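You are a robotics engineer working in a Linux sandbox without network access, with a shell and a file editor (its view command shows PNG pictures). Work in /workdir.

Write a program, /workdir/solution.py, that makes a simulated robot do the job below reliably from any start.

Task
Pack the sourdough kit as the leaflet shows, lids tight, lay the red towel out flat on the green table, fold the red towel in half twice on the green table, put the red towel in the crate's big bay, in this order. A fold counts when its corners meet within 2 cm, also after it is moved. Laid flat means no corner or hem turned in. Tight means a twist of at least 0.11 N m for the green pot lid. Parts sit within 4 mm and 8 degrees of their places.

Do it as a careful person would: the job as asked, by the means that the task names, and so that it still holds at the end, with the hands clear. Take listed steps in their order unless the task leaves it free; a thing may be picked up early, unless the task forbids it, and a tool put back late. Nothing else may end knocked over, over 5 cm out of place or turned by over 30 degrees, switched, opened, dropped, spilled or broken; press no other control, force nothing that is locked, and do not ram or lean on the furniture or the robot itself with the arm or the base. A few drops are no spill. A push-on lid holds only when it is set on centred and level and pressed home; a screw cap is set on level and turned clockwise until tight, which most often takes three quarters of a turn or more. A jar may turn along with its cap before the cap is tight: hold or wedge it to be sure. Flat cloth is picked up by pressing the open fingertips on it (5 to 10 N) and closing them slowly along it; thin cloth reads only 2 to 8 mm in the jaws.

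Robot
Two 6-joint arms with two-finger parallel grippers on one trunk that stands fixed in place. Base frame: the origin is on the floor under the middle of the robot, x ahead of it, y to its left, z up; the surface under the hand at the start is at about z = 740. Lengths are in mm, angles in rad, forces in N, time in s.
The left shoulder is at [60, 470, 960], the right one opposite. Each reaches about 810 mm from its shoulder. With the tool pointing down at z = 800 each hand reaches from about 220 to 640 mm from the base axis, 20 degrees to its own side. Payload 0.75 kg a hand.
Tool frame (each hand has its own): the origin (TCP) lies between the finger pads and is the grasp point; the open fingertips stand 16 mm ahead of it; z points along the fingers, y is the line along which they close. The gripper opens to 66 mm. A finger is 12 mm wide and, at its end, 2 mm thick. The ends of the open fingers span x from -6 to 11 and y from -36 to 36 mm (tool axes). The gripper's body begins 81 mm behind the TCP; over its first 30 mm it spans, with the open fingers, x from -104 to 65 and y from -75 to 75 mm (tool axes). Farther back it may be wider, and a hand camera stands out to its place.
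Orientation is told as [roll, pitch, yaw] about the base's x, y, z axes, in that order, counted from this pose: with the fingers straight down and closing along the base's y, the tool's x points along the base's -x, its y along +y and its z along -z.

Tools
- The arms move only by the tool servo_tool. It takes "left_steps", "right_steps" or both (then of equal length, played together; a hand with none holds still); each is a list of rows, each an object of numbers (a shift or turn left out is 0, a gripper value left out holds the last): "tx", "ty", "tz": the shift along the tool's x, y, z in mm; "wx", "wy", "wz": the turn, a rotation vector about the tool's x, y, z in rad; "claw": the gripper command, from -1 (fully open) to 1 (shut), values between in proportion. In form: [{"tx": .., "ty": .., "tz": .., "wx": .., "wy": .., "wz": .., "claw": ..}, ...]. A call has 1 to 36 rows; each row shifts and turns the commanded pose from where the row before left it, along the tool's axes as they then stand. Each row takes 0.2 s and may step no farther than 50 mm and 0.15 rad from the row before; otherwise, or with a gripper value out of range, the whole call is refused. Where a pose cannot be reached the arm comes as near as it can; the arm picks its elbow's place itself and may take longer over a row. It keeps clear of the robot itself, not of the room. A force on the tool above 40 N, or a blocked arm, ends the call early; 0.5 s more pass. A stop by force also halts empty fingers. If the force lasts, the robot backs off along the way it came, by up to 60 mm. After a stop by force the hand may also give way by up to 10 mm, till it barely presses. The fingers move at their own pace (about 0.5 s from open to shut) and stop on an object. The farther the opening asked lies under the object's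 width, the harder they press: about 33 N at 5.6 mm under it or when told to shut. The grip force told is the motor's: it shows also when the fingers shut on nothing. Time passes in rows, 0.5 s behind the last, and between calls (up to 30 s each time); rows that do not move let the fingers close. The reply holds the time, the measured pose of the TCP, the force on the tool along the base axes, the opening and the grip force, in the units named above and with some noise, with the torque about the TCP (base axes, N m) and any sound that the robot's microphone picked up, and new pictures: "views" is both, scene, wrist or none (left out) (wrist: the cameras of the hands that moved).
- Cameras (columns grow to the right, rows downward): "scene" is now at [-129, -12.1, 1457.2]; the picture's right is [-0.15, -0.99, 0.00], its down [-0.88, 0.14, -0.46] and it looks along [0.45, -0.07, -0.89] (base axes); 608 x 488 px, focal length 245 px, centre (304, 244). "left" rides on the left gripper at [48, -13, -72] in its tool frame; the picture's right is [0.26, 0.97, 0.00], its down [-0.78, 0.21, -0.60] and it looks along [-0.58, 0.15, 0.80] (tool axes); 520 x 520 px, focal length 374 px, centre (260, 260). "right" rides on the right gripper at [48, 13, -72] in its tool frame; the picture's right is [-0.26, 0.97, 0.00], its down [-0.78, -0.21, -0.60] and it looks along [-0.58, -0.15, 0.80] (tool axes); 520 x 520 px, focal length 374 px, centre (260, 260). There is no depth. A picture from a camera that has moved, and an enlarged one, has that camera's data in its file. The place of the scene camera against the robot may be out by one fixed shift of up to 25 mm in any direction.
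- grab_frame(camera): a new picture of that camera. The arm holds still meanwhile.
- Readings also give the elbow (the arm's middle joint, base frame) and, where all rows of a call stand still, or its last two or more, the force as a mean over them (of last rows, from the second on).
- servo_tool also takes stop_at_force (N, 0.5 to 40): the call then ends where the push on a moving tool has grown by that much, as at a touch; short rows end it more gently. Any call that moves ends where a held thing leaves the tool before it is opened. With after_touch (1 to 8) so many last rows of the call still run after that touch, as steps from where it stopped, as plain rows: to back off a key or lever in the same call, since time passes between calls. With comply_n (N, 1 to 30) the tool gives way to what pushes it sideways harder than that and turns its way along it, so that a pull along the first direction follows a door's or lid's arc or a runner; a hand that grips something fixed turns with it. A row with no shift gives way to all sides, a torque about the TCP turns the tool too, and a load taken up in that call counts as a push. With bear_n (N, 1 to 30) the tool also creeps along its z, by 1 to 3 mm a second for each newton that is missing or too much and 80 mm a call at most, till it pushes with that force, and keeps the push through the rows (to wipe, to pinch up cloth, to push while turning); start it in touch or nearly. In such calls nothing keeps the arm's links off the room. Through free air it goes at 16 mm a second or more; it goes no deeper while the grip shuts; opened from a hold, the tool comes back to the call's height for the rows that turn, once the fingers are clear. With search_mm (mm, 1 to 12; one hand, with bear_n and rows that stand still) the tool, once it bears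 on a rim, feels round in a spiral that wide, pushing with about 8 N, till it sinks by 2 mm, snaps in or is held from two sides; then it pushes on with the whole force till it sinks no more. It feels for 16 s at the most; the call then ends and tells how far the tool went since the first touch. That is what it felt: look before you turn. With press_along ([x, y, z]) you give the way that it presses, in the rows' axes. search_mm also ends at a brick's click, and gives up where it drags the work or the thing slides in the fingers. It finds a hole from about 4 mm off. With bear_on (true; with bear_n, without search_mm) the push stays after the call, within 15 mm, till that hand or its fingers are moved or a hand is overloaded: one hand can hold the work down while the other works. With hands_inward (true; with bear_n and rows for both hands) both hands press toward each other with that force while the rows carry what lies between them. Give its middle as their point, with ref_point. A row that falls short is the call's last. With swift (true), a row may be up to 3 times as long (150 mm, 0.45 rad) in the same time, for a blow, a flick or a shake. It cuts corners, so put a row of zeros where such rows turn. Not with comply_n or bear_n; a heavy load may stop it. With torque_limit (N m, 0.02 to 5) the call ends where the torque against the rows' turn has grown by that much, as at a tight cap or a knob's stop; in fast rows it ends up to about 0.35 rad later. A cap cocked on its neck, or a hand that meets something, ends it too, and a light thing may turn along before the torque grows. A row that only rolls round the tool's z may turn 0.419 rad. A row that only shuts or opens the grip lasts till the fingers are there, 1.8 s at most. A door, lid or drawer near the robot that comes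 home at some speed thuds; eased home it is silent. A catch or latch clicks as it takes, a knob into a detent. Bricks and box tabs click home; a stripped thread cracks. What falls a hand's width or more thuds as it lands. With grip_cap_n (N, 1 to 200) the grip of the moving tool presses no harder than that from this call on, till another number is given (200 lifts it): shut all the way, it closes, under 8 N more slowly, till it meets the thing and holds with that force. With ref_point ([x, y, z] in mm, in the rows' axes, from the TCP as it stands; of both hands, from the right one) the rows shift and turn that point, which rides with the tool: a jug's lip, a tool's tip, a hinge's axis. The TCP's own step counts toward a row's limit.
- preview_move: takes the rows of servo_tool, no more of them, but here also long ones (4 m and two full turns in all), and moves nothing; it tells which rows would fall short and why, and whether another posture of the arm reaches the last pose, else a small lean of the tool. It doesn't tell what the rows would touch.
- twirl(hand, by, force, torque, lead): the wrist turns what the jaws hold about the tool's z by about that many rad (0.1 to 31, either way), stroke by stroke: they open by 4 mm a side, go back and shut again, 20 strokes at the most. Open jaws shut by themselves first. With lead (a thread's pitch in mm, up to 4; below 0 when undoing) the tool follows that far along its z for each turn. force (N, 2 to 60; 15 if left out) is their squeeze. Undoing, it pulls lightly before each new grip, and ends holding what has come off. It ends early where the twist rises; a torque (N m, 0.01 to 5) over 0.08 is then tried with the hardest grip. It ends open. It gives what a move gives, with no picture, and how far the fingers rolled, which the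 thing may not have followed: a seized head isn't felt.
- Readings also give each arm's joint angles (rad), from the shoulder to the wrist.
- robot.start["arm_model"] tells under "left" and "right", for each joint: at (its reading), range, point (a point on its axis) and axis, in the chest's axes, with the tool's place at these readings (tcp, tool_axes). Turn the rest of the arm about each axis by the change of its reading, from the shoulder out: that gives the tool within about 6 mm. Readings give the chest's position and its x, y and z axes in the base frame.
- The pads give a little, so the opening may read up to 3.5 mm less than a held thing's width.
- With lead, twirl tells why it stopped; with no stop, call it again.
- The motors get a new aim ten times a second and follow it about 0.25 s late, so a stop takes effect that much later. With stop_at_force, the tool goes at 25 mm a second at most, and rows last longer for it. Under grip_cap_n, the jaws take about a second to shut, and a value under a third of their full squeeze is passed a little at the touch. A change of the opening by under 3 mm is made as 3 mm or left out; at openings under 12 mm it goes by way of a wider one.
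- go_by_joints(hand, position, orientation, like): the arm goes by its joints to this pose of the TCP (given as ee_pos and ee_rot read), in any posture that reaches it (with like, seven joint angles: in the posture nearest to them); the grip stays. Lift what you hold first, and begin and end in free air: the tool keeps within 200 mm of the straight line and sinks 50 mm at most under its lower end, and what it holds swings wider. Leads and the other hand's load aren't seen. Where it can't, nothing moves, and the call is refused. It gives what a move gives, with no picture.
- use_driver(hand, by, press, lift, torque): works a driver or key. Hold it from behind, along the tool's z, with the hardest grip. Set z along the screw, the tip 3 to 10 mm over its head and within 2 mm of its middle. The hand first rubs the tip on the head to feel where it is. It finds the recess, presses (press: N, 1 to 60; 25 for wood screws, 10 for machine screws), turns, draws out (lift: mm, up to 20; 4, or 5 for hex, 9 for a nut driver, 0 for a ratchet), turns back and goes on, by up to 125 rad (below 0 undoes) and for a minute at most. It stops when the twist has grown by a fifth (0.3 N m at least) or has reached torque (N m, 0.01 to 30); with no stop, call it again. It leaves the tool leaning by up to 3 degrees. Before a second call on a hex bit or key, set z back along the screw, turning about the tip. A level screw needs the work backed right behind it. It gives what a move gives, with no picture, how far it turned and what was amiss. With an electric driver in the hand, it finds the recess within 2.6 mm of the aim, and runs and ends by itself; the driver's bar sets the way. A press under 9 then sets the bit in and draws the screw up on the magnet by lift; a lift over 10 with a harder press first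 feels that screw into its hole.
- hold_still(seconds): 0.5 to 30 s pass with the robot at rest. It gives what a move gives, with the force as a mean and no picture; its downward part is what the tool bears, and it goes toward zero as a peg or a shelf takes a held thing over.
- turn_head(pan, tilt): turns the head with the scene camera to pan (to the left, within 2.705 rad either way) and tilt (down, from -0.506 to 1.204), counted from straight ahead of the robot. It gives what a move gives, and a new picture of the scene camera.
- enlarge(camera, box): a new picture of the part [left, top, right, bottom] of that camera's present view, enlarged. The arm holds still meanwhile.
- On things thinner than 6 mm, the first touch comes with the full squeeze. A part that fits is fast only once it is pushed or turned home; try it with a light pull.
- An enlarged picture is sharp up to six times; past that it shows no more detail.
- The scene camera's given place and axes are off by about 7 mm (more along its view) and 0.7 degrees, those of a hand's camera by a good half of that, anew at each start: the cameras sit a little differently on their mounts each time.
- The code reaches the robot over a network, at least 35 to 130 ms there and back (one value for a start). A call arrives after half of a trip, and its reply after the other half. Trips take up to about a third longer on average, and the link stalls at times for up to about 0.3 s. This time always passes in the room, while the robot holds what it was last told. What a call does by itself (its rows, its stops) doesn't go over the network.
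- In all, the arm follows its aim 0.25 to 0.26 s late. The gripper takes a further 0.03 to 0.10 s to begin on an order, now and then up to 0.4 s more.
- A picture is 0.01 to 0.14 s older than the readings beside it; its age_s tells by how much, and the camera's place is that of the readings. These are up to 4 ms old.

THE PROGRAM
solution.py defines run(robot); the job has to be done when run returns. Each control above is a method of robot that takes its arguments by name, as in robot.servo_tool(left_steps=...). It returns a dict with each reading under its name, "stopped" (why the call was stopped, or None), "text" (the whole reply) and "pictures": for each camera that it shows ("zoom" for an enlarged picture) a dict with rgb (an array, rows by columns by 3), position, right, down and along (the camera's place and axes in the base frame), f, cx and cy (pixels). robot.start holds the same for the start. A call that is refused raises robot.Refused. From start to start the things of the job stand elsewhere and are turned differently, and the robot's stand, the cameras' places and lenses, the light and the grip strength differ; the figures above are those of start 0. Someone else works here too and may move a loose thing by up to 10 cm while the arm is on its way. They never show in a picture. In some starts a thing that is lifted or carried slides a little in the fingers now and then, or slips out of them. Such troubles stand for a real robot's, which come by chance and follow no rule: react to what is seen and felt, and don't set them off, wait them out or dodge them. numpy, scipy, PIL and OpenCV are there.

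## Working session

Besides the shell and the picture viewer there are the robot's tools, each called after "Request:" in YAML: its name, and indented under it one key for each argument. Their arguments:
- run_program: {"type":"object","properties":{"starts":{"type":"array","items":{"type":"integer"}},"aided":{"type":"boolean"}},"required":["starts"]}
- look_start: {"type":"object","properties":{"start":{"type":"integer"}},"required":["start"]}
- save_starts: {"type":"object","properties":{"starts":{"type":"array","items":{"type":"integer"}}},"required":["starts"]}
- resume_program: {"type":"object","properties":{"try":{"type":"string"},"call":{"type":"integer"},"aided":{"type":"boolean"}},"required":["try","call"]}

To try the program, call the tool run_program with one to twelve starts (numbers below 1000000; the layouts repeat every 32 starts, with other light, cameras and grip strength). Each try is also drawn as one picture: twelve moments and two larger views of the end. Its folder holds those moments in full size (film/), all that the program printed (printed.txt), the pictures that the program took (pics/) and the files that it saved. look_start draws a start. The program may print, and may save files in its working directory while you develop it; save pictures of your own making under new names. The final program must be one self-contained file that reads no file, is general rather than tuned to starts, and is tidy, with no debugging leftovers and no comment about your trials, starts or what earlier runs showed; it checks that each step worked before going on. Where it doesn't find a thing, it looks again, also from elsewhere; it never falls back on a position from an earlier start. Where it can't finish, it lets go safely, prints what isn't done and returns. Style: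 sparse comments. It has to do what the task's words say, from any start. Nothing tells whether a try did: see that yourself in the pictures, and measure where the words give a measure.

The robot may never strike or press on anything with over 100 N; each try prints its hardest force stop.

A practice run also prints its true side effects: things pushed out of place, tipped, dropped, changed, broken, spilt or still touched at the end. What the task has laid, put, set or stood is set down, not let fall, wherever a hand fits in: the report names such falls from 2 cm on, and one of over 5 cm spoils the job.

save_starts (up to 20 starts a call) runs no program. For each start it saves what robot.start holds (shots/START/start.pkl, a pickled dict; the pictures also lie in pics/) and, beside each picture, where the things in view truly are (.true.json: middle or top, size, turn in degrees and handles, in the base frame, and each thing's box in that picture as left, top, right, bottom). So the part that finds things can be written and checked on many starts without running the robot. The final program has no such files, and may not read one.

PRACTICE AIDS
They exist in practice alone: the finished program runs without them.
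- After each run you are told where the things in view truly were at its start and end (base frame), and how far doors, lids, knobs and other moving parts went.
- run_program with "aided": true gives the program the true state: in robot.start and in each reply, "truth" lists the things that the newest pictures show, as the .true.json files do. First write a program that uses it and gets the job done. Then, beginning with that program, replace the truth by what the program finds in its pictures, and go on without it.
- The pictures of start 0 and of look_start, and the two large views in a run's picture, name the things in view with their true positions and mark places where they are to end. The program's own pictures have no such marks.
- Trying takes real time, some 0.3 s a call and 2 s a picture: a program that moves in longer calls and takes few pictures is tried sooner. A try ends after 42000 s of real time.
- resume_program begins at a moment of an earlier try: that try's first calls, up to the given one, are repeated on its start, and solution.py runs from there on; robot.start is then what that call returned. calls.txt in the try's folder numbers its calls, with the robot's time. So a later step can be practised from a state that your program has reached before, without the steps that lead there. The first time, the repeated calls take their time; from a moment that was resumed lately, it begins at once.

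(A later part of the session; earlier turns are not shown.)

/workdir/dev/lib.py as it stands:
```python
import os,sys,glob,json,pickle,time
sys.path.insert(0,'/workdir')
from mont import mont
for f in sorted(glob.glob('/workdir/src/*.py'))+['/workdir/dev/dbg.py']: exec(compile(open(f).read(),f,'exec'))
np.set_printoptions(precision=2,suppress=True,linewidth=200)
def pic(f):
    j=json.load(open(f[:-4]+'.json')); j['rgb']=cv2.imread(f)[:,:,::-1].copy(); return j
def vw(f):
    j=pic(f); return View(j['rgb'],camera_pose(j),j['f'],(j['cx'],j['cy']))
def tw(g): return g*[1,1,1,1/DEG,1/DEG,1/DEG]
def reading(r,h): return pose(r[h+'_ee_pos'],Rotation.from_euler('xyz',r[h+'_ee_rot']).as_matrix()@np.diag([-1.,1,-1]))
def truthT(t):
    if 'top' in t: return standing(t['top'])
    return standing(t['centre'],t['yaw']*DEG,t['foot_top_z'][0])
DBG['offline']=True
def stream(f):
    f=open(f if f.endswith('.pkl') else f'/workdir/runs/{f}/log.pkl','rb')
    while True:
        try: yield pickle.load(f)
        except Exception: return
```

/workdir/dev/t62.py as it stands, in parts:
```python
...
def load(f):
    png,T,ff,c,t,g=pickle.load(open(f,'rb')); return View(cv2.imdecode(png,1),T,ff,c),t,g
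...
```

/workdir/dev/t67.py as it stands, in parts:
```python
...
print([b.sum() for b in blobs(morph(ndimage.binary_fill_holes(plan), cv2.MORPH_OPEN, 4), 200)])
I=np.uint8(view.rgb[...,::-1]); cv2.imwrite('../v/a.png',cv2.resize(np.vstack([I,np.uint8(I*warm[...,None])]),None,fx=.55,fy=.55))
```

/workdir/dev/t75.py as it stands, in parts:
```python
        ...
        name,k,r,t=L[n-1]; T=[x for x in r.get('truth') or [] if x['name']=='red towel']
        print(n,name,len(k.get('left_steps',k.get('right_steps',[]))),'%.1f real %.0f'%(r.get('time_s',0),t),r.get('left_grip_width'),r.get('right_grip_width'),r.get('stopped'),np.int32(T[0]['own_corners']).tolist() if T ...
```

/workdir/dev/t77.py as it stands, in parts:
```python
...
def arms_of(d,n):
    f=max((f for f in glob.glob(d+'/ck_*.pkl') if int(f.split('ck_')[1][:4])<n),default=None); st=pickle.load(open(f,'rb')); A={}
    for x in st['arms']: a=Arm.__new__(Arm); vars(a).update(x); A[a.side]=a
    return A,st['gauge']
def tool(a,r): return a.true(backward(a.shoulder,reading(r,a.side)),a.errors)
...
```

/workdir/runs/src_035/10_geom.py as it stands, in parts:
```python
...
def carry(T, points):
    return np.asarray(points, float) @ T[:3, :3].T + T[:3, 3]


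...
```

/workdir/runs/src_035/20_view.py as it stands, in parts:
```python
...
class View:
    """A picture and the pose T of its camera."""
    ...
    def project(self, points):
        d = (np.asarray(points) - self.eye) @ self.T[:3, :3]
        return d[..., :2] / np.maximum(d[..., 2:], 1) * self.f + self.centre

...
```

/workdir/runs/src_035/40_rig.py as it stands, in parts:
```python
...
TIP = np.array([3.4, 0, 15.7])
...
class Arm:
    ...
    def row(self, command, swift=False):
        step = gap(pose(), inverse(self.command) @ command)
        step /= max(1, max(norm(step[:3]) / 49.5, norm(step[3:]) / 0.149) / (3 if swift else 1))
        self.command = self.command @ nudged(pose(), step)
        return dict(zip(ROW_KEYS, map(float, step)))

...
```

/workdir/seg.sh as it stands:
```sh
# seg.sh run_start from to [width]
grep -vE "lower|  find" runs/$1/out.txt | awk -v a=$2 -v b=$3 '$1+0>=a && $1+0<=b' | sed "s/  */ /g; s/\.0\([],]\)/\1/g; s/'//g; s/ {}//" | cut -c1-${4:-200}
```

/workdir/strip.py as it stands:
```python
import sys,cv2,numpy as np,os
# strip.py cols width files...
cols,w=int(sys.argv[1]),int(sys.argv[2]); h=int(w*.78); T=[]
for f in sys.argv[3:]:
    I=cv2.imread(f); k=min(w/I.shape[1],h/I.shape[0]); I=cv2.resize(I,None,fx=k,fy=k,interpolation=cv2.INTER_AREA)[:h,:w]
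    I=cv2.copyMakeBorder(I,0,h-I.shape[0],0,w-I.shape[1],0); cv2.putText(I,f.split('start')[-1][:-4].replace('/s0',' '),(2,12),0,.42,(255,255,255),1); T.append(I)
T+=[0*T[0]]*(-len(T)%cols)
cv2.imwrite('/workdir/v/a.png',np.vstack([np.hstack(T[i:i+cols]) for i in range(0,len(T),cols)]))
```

Request:
run_program:
  starts: [0,2,3,4,6,7,9,11]

```text
start 0: the program ran to its end; ended at 59 s after 42 calls; force stops 0; side effects: none; picture: runs/036_start0/film.png
truly, at the start (base frame, mm): sourdough kit crate middle [567.0, -420.0, 758.0], turned -146.0 degrees; starter pot middle [504.0, 285.0, 771.0], turned 110.0 degrees; flour pot middle [333.0, 466.0, 768.0], turned -43.0 degrees; seed pot middle [601.0, 205.0, 765.0], turned 9.0 degrees; salt pot middle [330.0, 351.0, 762.0], turned -121.0 degrees; round flour brush middle [403.0, 417.0, 768.0], turned -93.0 degrees; small bowl scraper middle [411.0, 307.0, 776.0], turned -72.0 degrees; green pot lid middle [308.0, 278.0, 747.0], turned 84.0 degrees; yellow pot lid middle [496.0, 99.0, 747.0], turned 173.0 degrees; purple pot lid middle [533.0, 443.0, 747.0], turned -25.0 degrees; blue pot lid middle [357.0, 114.0, 747.0], turned 46.0 degrees; red towel middle [414.0, -28.0, 757.0], its own corners [[471.0, 8.0, 741.0], [531.0, -96.0, 743.0], [353.0, -21.0, 748.0], [348.0, 95.0, 752.0]], 26% lying open; green table top [600.0, -70.0, 740.0], turned -90.0 degrees; crate's big bay top [601.0, -472.0, 745.0], turned -146.0 degrees; scraper rest middle [411.0, 307.0, 749.0], turned -72.0 degrees
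truly, at the end (base frame, mm): sourdough kit crate middle [567.0, -420.0, 758.0], turned -146.0 degrees; starter pot middle [504.0, 285.0, 771.0], turned 110.0 degrees; flour pot middle [333.0, 466.0, 768.0], turned -43.0 degrees; seed pot middle [601.0, 205.0, 765.0], turned 9.0 degrees; salt pot middle [330.0, 351.0, 762.0], turned -121.0 degrees; round flour brush middle [403.0, 417.0, 768.0], turned -93.0 degrees; small bowl scraper middle [411.0, 307.0, 776.0], turned -72.0 degrees; green pot lid middle [308.0, 278.0, 747.0], turned 84.0 degrees; yellow pot lid middle [496.0, 99.0, 747.0], turned 173.0 degrees; purple pot lid middle [533.0, 443.0, 747.0], turned -25.0 degrees; blue pot lid middle [357.0, 114.0, 747.0], turned 46.0 degrees; red towel middle [414.0, -28.0, 757.0], its own corners [[471.0, 8.0, 741.0], [531.0, -96.0, 743.0], [353.0, -21.0, 748.0], [348.0, 95.0, 752.0]], 26% lying open; crate's big bay top [601.0, -472.0, 745.0], turned -146.0 degrees; scraper rest middle [411.0, 307.0, 749.0], turned -72.0 degrees; sourdough kit leaflet middle [794.0, 244.0, 873.0], turned -80.0 degrees

start 2: the program ran to its end; ended at 58 s after 42 calls; force stops 0; side effects: none; picture: runs/036_start2/film.png
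truly, at the start (base frame, mm): sourdough kit crate middle [601.0, -340.0, 758.0], turned -119.0 degrees; starter pot middle [514.0, 232.0, 771.0], turned 154.0 degrees; flour pot middle [348.0, 358.0, 768.0], turned -118.0 degrees; seed pot middle [606.0, 85.0, 765.0], turned -117.0 degrees; salt pot middle [610.0, 405.0, 762.0], turned -74.0 degrees; round flour brush middle [424.0, 236.0, 768.0], turned 0.0 degrees; small bowl scraper middle [533.0, 440.0, 776.0], turned -112.0 degrees; green pot lid middle [604.0, 278.0, 747.0], turned 161.0 degrees; yellow pot lid middle [488.0, 95.0, 747.0], turned -158.0 degrees; purple pot lid middle [507.0, 334.0, 747.0], turned -180.0 degrees; blue pot lid middle [320.0, 178.0, 747.0], turned -120.0 degrees; red towel middle [410.0, -37.0, 758.0], its own corners [[470.0, 22.0, 741.0], [540.0, -83.0, 752.0], [350.0, -58.0, 741.0], [351.0, 77.0, 741.0]], 29% lying open; green table top [600.0, -20.0, 740.0], turned -90.0 degrees; crate's big bay top [656.0, -370.0, 745.0], turned -119.0 degrees; scraper rest middle [533.0, 440.0, 749.0], turned -112.0 degrees
truly, at the end (base frame, mm): sourdough kit crate middle [601.0, -340.0, 758.0], turned -119.0 degrees; starter pot middle [514.0, 232.0, 771.0], turned 154.0 degrees; flour pot middle [348.0, 358.0, 768.0], turned -118.0 degrees; seed pot middle [606.0, 85.0, 765.0], turned -117.0 degrees; salt pot middle [610.0, 405.0, 762.0], turned -74.0 degrees; round flour brush middle [424.0, 236.0, 768.0], turned 0.0 degrees; small bowl scraper middle [533.0, 440.0, 776.0], turned -112.0 degrees; green pot lid middle [604.0, 278.0, 747.0], turned 161.0 degrees; yellow pot lid middle [488.0, 95.0, 747.0], turned -158.0 degrees; purple pot lid middle [507.0, 334.0, 747.0],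 turned -180.0 degrees; blue pot lid middle [320.0, 178.0, 747.0], turned -120.0 degrees; red towel middle [410.0, -37.0, 758.0], its own corners [[470.0, 22.0, 741.0], [540.0, -83.0, 752.0], [350.0, -58.0, 741.0], [351.0, 77.0, 741.0]], 29% lying open; green table top [600.0, -20.0, 740.0], turned -90.0 degrees; crate's big bay top [656.0, -370.0, 745.0], turned -119.0 degrees; scraper rest middle [533.0, 440.0, 749.0], turned -112.0 degrees; sourdough kit leaflet middle [779.0, 267.0, 873.0], turned -91.0 degrees

start 3: the program ran to its end; ended at 57 s after 42 calls; force stops 0; side effects: none; picture: runs/036_start3/film.png
truly, at the start (base frame, mm): sourdough kit crate middle [553.0, -454.0, 758.0], turned -15.0 degrees; starter pot middle [492.0, 58.0, 771.0], turned -172.0 degrees; flour pot middle [417.0, 151.0, 768.0], turned -70.0 degrees; seed pot middle [634.0, 300.0, 765.0], turned -140.0 degrees; salt pot middle [343.0, 327.0, 762.0], turned -47.0 degrees; round flour brush middle [576.0, 410.0, 768.0], turned -9.0 degrees; small bowl scraper middle [324.0, 230.0, 776.0], turned -57.0 degrees; green pot lid middle [390.0, 41.0, 747.0], turned -91.0 degrees; yellow pot lid middle [670.0, -132.0, 747.0], turned 71.0 degrees; purple pot lid middle [652.0, 188.0, 747.0], turned -23.0 degrees; blue pot lid middle [312.0, 136.0, 747.0], turned 120.0 degrees; red towel middle [430.0, -118.0, 759.0], its own corners [[481.0, -69.0, 741.0], [550.0, -166.0, 741.0], [351.0, -127.0, 741.0], [335.0, -5.0, 751.0]], 27% lying open; green table top [600.0, -120.0, 740.0], turned -90.0 degrees; crate's big bay top [569.0, -394.0, 745.0], turned -15.0 degrees; scraper rest middle [324.0, 230.0, 749.0], turned -57.0 degrees
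truly, at the end (base frame, mm): sourdough kit crate middle [553.0, -454.0, 758.0], turned -15.0 degrees; starter pot middle [492.0, 58.0, 771.0], turned -172.0 degrees; flour pot middle [417.0, 151.0, 768.0], turned -70.0 degrees; seed pot middle [634.0, 300.0, 765.0], turned -140.0 degrees; salt pot middle [343.0, 327.0, 762.0], turned -47.0 degrees; round flour brush middle [576.0, 410.0, 768.0], turned -9.0 degrees; small bowl scraper middle [324.0, 230.0, 776.0], turned -57.0 degrees; green pot lid middle [390.0, 41.0, 747.0], turned -91.0 degrees; yellow pot lid middle [670.0, -132.0, 747.0], turned 71.0 degrees; blue pot lid middle [312.0, 136.0, 747.0], turned 120.0 degrees; red towel middle [430.0, -118.0, 759.0], its own corners [[481.0, -69.0, 741.0], [550.0, -166.0, 741.0], [351.0, -127.0, 741.0], [335.0, -5.0, 751.0]], 27% lying open; crate's big bay top [569.0, -394.0, 745.0], turned -15.0 degrees; scraper rest middle [324.0, 230.0, 749.0], turned -57.0 degrees; sourdough kit leaflet middle [830.0, 215.0, 873.0], turned -91.0 degrees

start 4: the program ran to its end; ended at 59 s after 42 calls; force stops 0; side effects: none; picture: runs/036_start4/film.png
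truly, at the start (base frame, mm): sourdough kit crate middle [527.0, -310.0, 758.0], turned -172.0 degrees; starter pot middle [341.0, 184.0, 771.0], turned -135.0 degrees; flour pot middle [550.0, 250.0, 768.0], turned 4.0 degrees; seed pot middle [384.0, 318.0, 765.0], turned -81.0 degrees; salt pot middle [568.0, 33.0, 762.0], turned 38.0 degrees; round flour brush middle [329.0, 533.0, 768.0], turned -62.0 degrees; small bowl scraper middle [417.0, 414.0, 776.0], turned -104.0 degrees; green pot lid middle [506.0, 571.0, 747.0], turned -156.0 degrees; yellow pot lid middle [597.0, 413.0, 747.0], turned -67.0 degrees; purple pot lid middle [323.0, 449.0, 747.0], turned -36.0 degrees; blue pot lid middle [309.0, 301.0, 747.0], turned -41.0 degrees; red towel middle [380.0, 32.0, 759.0], its own corners [[431.0, 81.0, 741.0], [500.0, -16.0, 741.0], [301.0, 23.0, 741.0], [285.0, 145.0, 751.0]], 27% lying open; green table top [550.0, 30.0, 740.0], turned -90.0 degrees; crate's big bay top [536.0, -371.0, 745.0], turned -172.0 degrees; scraper rest middle [417.0, 414.0, 749.0], turned -104.0 degrees
truly, at the end (base frame, mm): sourdough kit crate middle [527.0, -310.0, 758.0], turned -172.0 degrees; starter pot middle [341.0, 184.0, 771.0], turned -135.0 degrees; flour pot middle [550.0, 250.0, 768.0], turned 4.0 degrees; seed pot middle [384.0, 318.0, 765.0], turned -81.0 degrees; salt pot middle [568.0, 33.0, 762.0], turned 38.0 degrees; round flour brush middle [329.0, 533.0, 768.0], turned -62.0 degrees; small bowl scraper middle [417.0, 414.0, 776.0], turned -104.0 degrees; green pot lid middle [506.0, 571.0, 747.0], turned -156.0 degrees; yellow pot lid middle [597.0, 413.0, 747.0], turned -67.0 degrees; purple pot lid middle [323.0, 449.0, 747.0], turned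 -36.0 degrees; blue pot lid middle [309.0, 301.0, 747.0], turned -41.0 degrees; red towel middle [380.0, 32.0, 759.0], its own corners [[431.0, 81.0, 741.0], [500.0, -16.0, 741.0], [301.0, 23.0, 741.0], [285.0, 145.0, 751.0]], 27% lying open; green table top [550.0, 30.0, 740.0], turned -90.0 degrees; crate's big bay top [536.0, -371.0, 745.0], turned -172.0 degrees; scraper rest middle [417.0, 414.0, 749.0], turned -104.0 degrees

start 6: the program ran to its end; ended at 60 s after 42 calls; force stops 0; side effects: none; picture: runs/036_start6/film.png
truly, at the start (base frame, mm): sourdough kit crate middle [605.0, -438.0, 758.0], turned -94.0 degrees; starter pot middle [589.0, 24.0, 771.0], turned 26.0 degrees; flour pot middle [647.0, 241.0, 768.0], turned 140.0 degrees; seed pot middle [354.0, 149.0, 765.0], turned -134.0 degrees; salt pot middle [629.0, -165.0, 762.0], turned 86.0 degrees; round flour brush middle [582.0, 107.0, 768.0], turned -3.0 degrees; small bowl scraper middle [394.0, 300.0, 776.0], turned -69.0 degrees; green pot lid middle [635.0, 358.0, 747.0], turned 20.0 degrees; yellow pot lid middle [507.0, 366.0, 747.0], turned 88.0 degrees; purple pot lid middle [353.0, 400.0, 747.0], turned 120.0 degrees; blue pot lid middle [487.0, 67.0, 747.0], turned 38.0 degrees; red towel middle [413.0, -109.0, 756.0], its own corners [[455.0, -69.0, 741.0], [544.0, -143.0, 752.0], [350.0, -121.0, 741.0], [319.0, -6.0, 741.0]], 28% lying open; green table top [600.0, -120.0, 740.0], turned -90.0 degrees; crate's big bay top [667.0, -442.0, 745.0], turned -94.0 degrees
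truly, at the end (base frame, mm): sourdough kit crate middle [605.0, -438.0, 758.0], turned -94.0 degrees; starter pot middle [589.0, 24.0, 771.0], turned 26.0 degrees; flour pot middle [647.0, 241.0, 768.0], turned 140.0 degrees; seed pot middle [354.0, 149.0, 765.0], turned -134.0 degrees; round flour brush middle [582.0, 107.0, 768.0], turned -3.0 degrees; small bowl scraper middle [394.0, 300.0, 776.0], turned -69.0 degrees; green pot lid middle [635.0, 358.0, 747.0], turned 20.0 degrees; yellow pot lid middle [507.0, 366.0, 747.0], turned 88.0 degrees; purple pot lid middle [353.0, 400.0, 747.0], turned 120.0 degrees; blue pot lid middle [487.0, 67.0, 747.0], turned 38.0 degrees; red towel middle [413.0, -109.0, 756.0], its own corners [[455.0, -69.0, 741.0], [544.0, -143.0, 752.0], [350.0, -121.0, 741.0], [319.0, -6.0, 741.0]], 28% lying open; scraper rest middle [394.0, 300.0, 749.0], turned -69.0 degrees; sourdough kit leaflet middle [815.0, 209.0, 873.0], turned -89.0 degrees

start 7: the program ran to its end; ended at 60 s after 42 calls; force stops 0; side effects: none; picture: runs/036_start7/film.png
truly, at the start (base frame, mm): sourdough kit crate middle [543.0, -442.0, 758.0], turned 74.0 degrees; starter pot middle [582.0, 95.0, 771.0], turned -18.0 degrees; flour pot middle [350.0, 84.0, 768.0], turned -68.0 degrees; seed pot middle [590.0, 296.0, 765.0], turned 46.0 degrees; salt pot middle [501.0, 41.0, 762.0], turned -109.0 degrees; round flour brush middle [386.0, 282.0, 768.0], turned -98.0 degrees; small bowl scraper middle [456.0, 287.0, 776.0], turned -89.0 degrees; green pot lid middle [338.0, 368.0, 747.0], turned 7.0 degrees; yellow pot lid middle [611.0, -72.0, 747.0], turned -1.0 degrees; purple pot lid middle [294.0, 275.0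, 747.0], turned 21.0 degrees; blue pot lid middle [436.0, 71.0, 747.0], turned -172.0 degrees; red towel middle [341.0, -98.0, 757.0], its own corners [[397.0, -60.0, 741.0], [464.0, -151.0, 750.0], [270.0, -110.0, 741.0], [280.0, 28.0, 742.0]], 30% lying open; green table top [550.0, -70.0, 740.0], turned -90.0 degrees; crate's big bay top [483.0, -425.0, 745.0], turned 74.0 degrees; scraper rest middle [456.0, 287.0, 749.0], turned -89.0 degrees
truly, at the end (base frame, mm): sourdough kit crate middle [543.0, -442.0, 758.0], turned 74.0 degrees; starter pot middle [582.0, 95.0, 771.0], turned -18.0 degrees; flour pot middle [350.0, 84.0, 768.0], turned -68.0 degrees; seed pot middle [590.0, 296.0, 765.0], turned 46.0 degrees; salt pot middle [501.0, 41.0, 762.0], turned -109.0 degrees; round flour brush middle [386.0, 282.0, 768.0], turned -98.0 degrees; small bowl scraper middle [456.0, 287.0, 776.0], turned -89.0 degrees; green pot lid middle [338.0, 368.0, 747.0], turned 7.0 degrees; yellow pot lid middle [611.0, -72.0, 747.0], turned -1.0 degrees; purple pot lid middle [294.0, 275.0, 747.0], turned 21.0 degrees; blue pot lid middle [436.0, 71.0, 747.0], turned -172.0 degrees; red towel middle [341.0, -98.0, 757.0], its own corners [[397.0, -60.0, 741.0], [464.0, -151.0, 750.0], [270.0, -110.0, 741.0], [280.0, 28.0, 742.0]], 30% lying open; crate's big bay top [483.0, -425.0, 745.0], turned 74.0 degrees; scraper rest middle [456.0, 287.0, 749.0], turned -89.0 degrees; sourdough kit leaflet middle [771.0, 294.0, 873.0], turned -88.0 degrees

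start 9: the program ran to its end; ended at 57 s after 42 calls; force stops 0; side effects: none; picture: runs/036_start9/film.png
truly, at the start (base frame, mm): sourdough kit crate middle [528.0, -401.0, 758.0], turned 94.0 degrees; starter pot middle [554.0, 55.0, 771.0], turned 168.0 degrees; flour pot middle [326.0, 391.0, 768.0], turned -178.0 degrees; seed pot middle [339.0, 188.0, 765.0], turned -93.0 degrees; salt pot middle [389.0, 66.0, 762.0], turned -116.0 degrees; round flour brush middle [642.0, 268.0, 768.0], turned 125.0 degrees; small bowl scraper middle [410.0, 321.0, 776.0], turned -72.0 degrees; green pot lid middle [281.0, 308.0, 747.0], turned -74.0 degrees; yellow pot lid middle [651.0, -135.0, 747.0], turned 50.0 degrees; purple pot lid middle [544.0, 215.0, 747.0], turned -141.0 degrees; blue pot lid middle [427.0, -11.0, 747.0], turned 90.0 degrees; red towel middle [430.0, -118.0, 759.0], its own corners [[481.0, -69.0, 741.0], [550.0, -166.0, 741.0], [351.0, -127.0, 741.0], [335.0, -5.0, 751.0]], 27% lying open; green table top [600.0, -120.0, 740.0], turned -90.0 degrees; crate's big bay top [466.0, -406.0, 745.0], turned 94.0 degrees; scraper rest middle [410.0, 321.0, 749.0], turned -72.0 degrees
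truly, at the end (base frame, mm): sourdough kit crate middle [528.0, -401.0, 758.0], turned 94.0 degrees; starter pot middle [554.0, 55.0, 771.0], turned 168.0 degrees; flour pot middle [326.0, 391.0, 768.0], turned -178.0 degrees; seed pot middle [339.0, 188.0, 765.0], turned -93.0 degrees; salt pot middle [389.0, 66.0, 762.0], turned -116.0 degrees; round flour brush middle [642.0, 268.0, 768.0], turned 125.0 degrees; small bowl scraper middle [410.0, 321.0, 776.0], turned -72.0 degrees; green pot lid middle [281.0, 308.0, 747.0], turned -74.0 degrees; purple pot lid middle [544.0, 215.0, 747.0], turned -141.0 degrees; blue pot lid middle [427.0, -11.0, 747.0], turned 90.0 degrees; red towel middle [430.0, -118.0, 759.0], its own corners [[481.0, -69.0, 741.0], [550.0, -166.0, 741.0], [351.0, -127.0, 741.0], [335.0, -5.0, 751.0]], 27% lying open; crate's big bay top [466.0, -406.0, 745.0], turned 94.0 degrees; scraper rest middle [410.0, 321.0, 749.0], turned -72.0 degrees; sourdough kit leaflet middle [811.0, 219.0, 873.0], turned -86.0 degrees

start 11: the program ran to its end; ended at 59 s after 42 calls; force stops 0; side effects: none; picture: runs/036_start11/film.png
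truly, at the start (base frame, mm): sourdough kit crate middle [723.0, -288.0, 758.0], turned -143.0 degrees; starter pot middle [570.0, 463.0, 771.0], turned -125.0 degrees; flour pot middle [460.0, 553.0, 768.0], turned 88.0 degrees; seed pot middle [589.0, 577.0, 765.0], turned 176.0 degrees; salt pot middle [582.0, 272.0, 762.0], turned 130.0 degrees; round flour brush middle [508.0, 181.0, 768.0], turned 80.0 degrees; small bowl scraper middle [498.0, 305.0, 776.0], turned -110.0 degrees; green pot lid middle [412.0, 402.0, 747.0], turned -19.0 degrees; yellow pot lid middle [363.0, 191.0, 747.0], turned 36.0 degrees; purple pot lid middle [370.0, 497.0, 747.0], turned 50.0 degrees; blue pot lid middle [367.0, 288.0, 747.0], turned 13.0 degrees; red towel middle [480.0, 32.0, 759.0], its own corners [[531.0, 81.0, 741.0], [600.0, -16.0, 741.0], [401.0, 23.0, 741.0], [385.0, 145.0, 751.0]], 27% lying open; green table top [650.0, 30.0, 740.0], turned -90.0 degrees; crate's big bay top [760.0, -338.0, 745.0], turned -143.0 degrees; scraper rest middle [498.0, 305.0, 749.0], turned -110.0 degrees; sourdough kit leaflet middle [789.0, 355.0, 873.0], turned -103.0 degrees
truly, at the end (base frame, mm): sourdough kit crate middle [723.0, -288.0, 758.0], turned -143.0 degrees; starter pot middle [570.0, 463.0, 771.0], turned -125.0 degrees; flour pot middle [460.0, 553.0, 768.0], turned 88.0 degrees; seed pot middle [589.0, 577.0, 765.0], turned 176.0 degrees; salt pot middle [582.0, 272.0, 762.0], turned 130.0 degrees; round flour brush middle [508.0, 181.0, 768.0], turned 80.0 degrees; small bowl scraper middle [498.0, 305.0, 776.0], turned -110.0 degrees; green pot lid middle [412.0, 402.0, 747.0], turned -19.0 degrees; yellow pot lid middle [363.0, 191.0, 747.0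], turned 36.0 degrees; purple pot lid middle [370.0, 497.0, 747.0], turned 50.0 degrees; blue pot lid middle [367.0, 288.0, 747.0], turned 13.0 degrees; red towel middle [480.0, 32.0, 759.0], its own corners [[531.0, 81.0, 741.0], [600.0, -16.0, 741.0], [401.0, 23.0, 741.0], [385.0, 145.0, 751.0]], 27% lying open; scraper rest middle [498.0, 305.0, 749.0], turned -110.0 degrees
```

```bash
cd /workdir; python3 strip.py 6 320 runs/036_start0/s0*.jpg runs/036_start6/s0*.jpg
```

```text
(no output)
```

View /workdir/v/a.png

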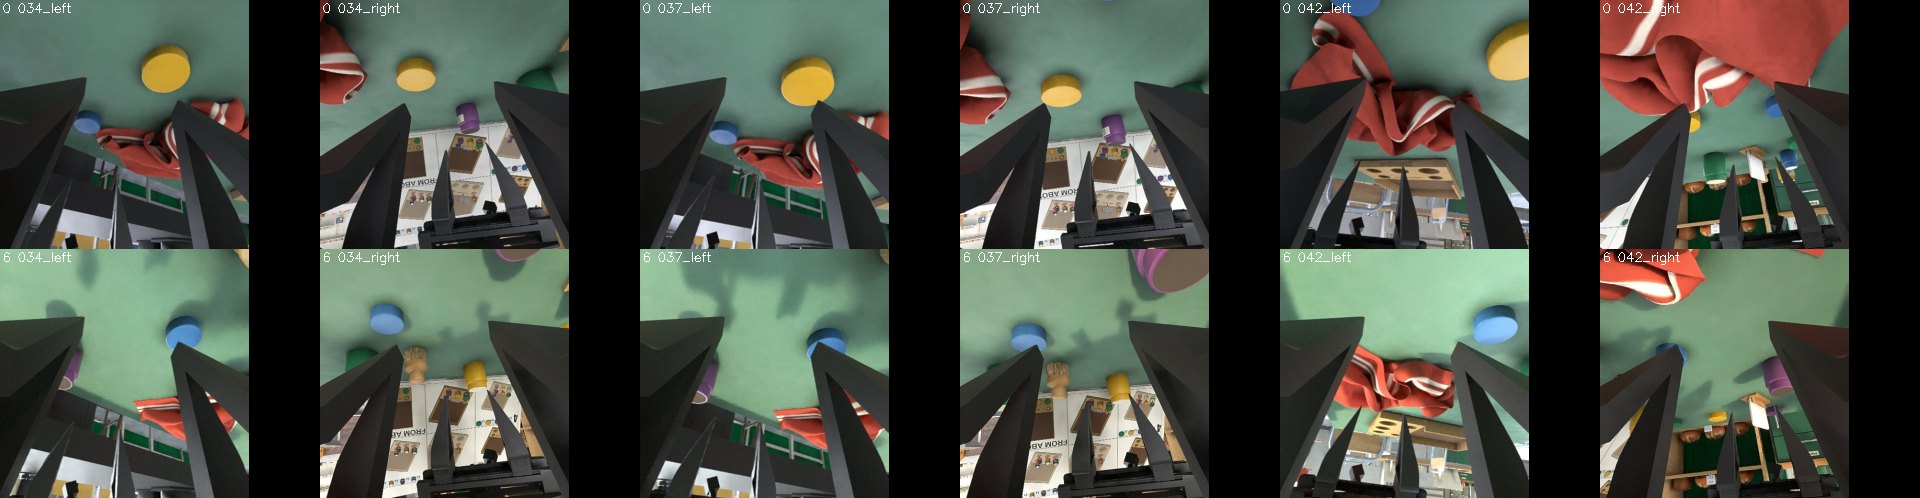

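```bash
cd /workdir/dev && export OMP_NUM_THREADS=1 && cat > t78.py <<'E'
from t77 import *
rows=[]
for s in (0,2,3,4,6,7,9,11):
    out=pickle.load(open(f'../runs/036_start{s}/mutual.pkl','rb')); A,g=arms_of(f'../runs/035_start{s}',999); row=[]
    for k in (1,2):
        r,shots=out[k]
        for h,o in (('left','right'),('right','left')):
            p=shots[h]; v=View(p['rgb'],tool(A[h],r)@A[h].mount,p['f'],(p['cx'],p['cy'])); To=tool(A[o],r); w=r[o+'_grip_width']
            c=v.project(carry(To,TIP)); S=2.5; M=np.array([[S,0,230-S*c[0]],[0,S,70-S*c[1]]])
            I=cv2.warpAffine(np.uint8(255*(np.asarray(p['rgb'])[...,::-1]/255.)**.6),M,(460,190),flags=cv2.INTER_CUBIC)
            for side in (1,-1):
                for d in (0,20,40):
                    u=v.project(carry(To,TIP+side*(w/2+.8+.27*d)*Y-d*Z))*S+M[:,2]; cv2.circle(I,tuple(np.int32(u).tolist()),2,(0,255,255),-1)
            cv2.putText(I,f'{s} {h} 1mm={S*v.f/((carry(To,TIP)-v.eye)@v.T[:3,2]):.1f}px',(2,12),0,.45,(255,255,255)); row.append(I)
    rows.append(np.hstack(row))
cv2.imwrite('../v/a.png',np.vstack(rows))
E
python3 t78.py
```

```text
(no output)
```

View /workdir/v/a.png

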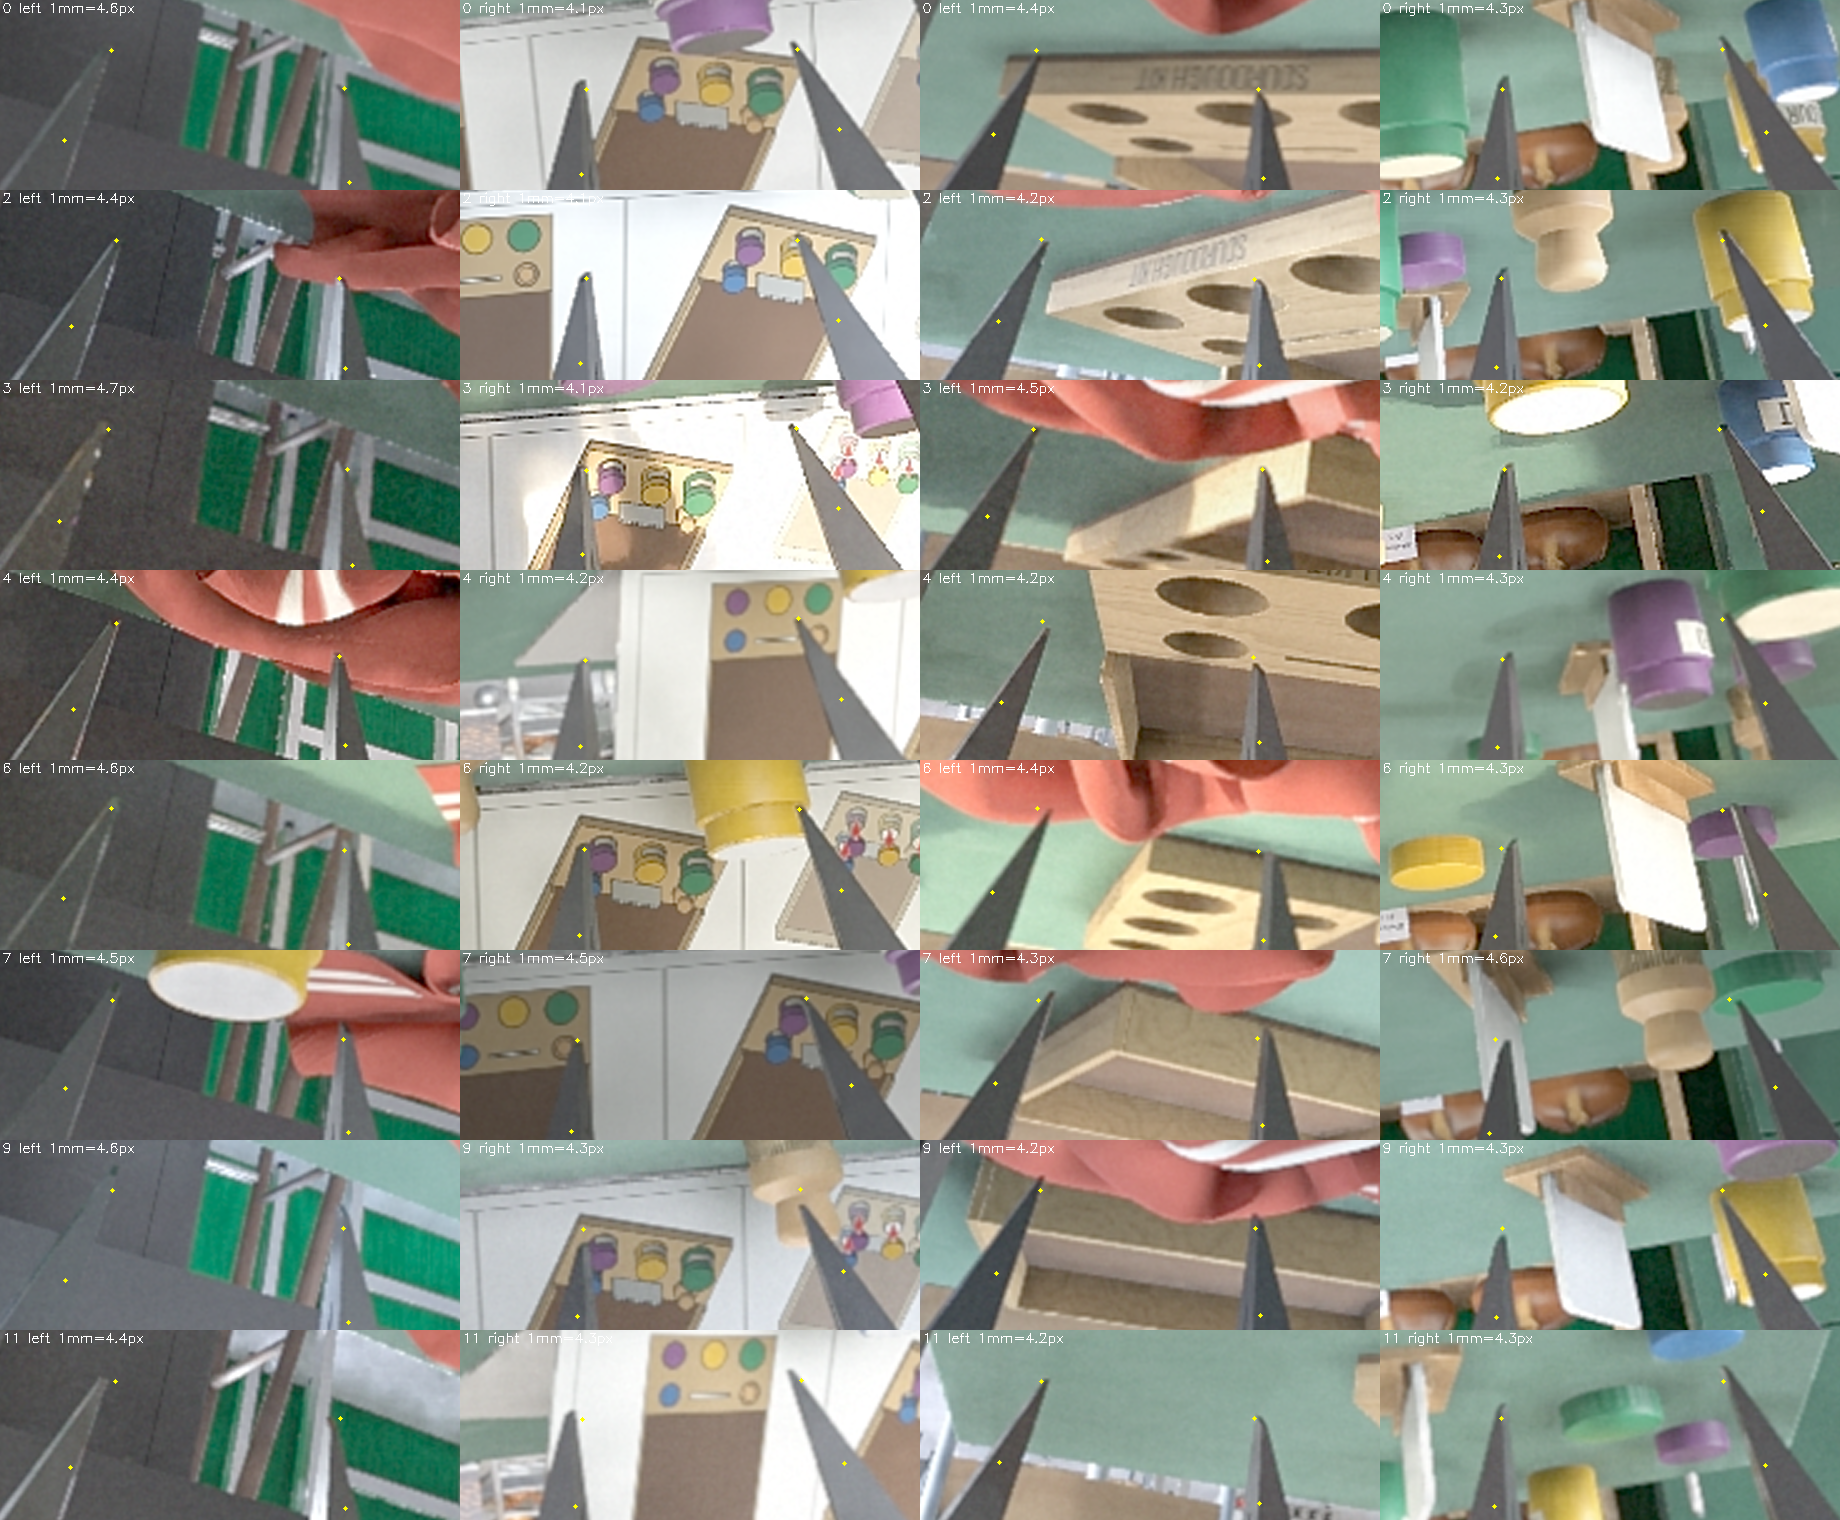

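```bash
cd /workdir && bash seg.sh 035_start6 301 326 175 | grep -v CLOTH | sed 's/array//g'; python3 - <<'E'
import cv2,numpy as np
def c(f,x,y,w=260,S=2.4):
    I=cv2.imread('/workdir/runs/035_start'+f+'.jpg'); return cv2.warpAffine(I,np.array([[S,0,-S*x],[0,S,-S*y]]),(630,600),flags=cv2.INTER_CUBIC)
cv2.imwrite('/workdir/v/a.png',np.vstack([np.hstack([c('6/s0311_lifted',130,90),c('6/s0314_hung',180,130),c('6/s0326_look',180,170)]),np.hstack([c('4/s0370_lifted',130,110),c('4/s0373_hung',180,160),c('4/s0385_look',180,170)])]))
E
```

```text
301 528s look area 0.485 flaw 3.6 [398.5 168.4 389.5 173.9] [[457, -76], [608, -2], [448, 352], [288, 284]] [([446, 354], 85), ([290, 283], 92), ([456, -78], 80), ([609, -1], 
306 537s moved True [(left, ([-1.1, 0.1, -1.5]), 49.6, 16, [-7.4, 5, 1.4]), (right, ([0.5, 1.7, 3.3]), 50, 33, [-4.7, -12.4, 1.7])]
308 548s pinch left [508.6 162.2 742. ] lean 17 [-0.1 -1.8 2.6] 8.8 50.0 20
308 548s pinch right [386.5 104.3 742. ] lean 33 [2.8 3.1 3.7] 8.4 50.0 20
310 552s moved True [(left, ([-0.6, -2.9, -0.8]), 2.6, 14, [-1.8, -0.6, -5.3]), (right, ([ 2.7, -3.5, -6.2]), 3.6, 39, [8.3, 13.2, 1.4])]
312 560s moved True [(left, ([ 0.5, -1.6, 0.2]), 2.4, 25, [-4.1, 2.2, -2.9]), (right, ([-4.1, 2.4, -3.9]), 3.6, 25, [-5.3, -1, -3.2])]
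313 562s moved True [(left, ([ 1. , -2.2, -0.1]), 2.4, 25, [0.4, -2.5, 2.3]), (right, ([-3.9, 2.8, -4.2]), 3.6, 25, [0.1, 2.8, 2.8])]
315 564s flung 563.7 [(([ 0.3, -1.4, 2.8]), 2.4), (([-6. , 3.4, -0.2]), 3.6)]
317 565s moved True [(left, ([ 4.9, -2.8, 4.7]), 2.4, 25, [3.2, -2.8, 6.1]), (right, ([1. , 3.2, 3.8]), 4, 25, [2.2, 3.9, 5.6])]
318 565s GAP laid B 264
326 577s look area 0.273 flaw 21.8 [179.9 193.9 208.9 199.8] [[284, -53], [478, -61], [477, 147], [278, 126]] [([484, 106], 136), ([448, 146], 126), ([276, 124], 90), ([276, -
326 577s GAP seen B 264 True
326 577s TOWEL TROUBLE the second fold is uneven
```

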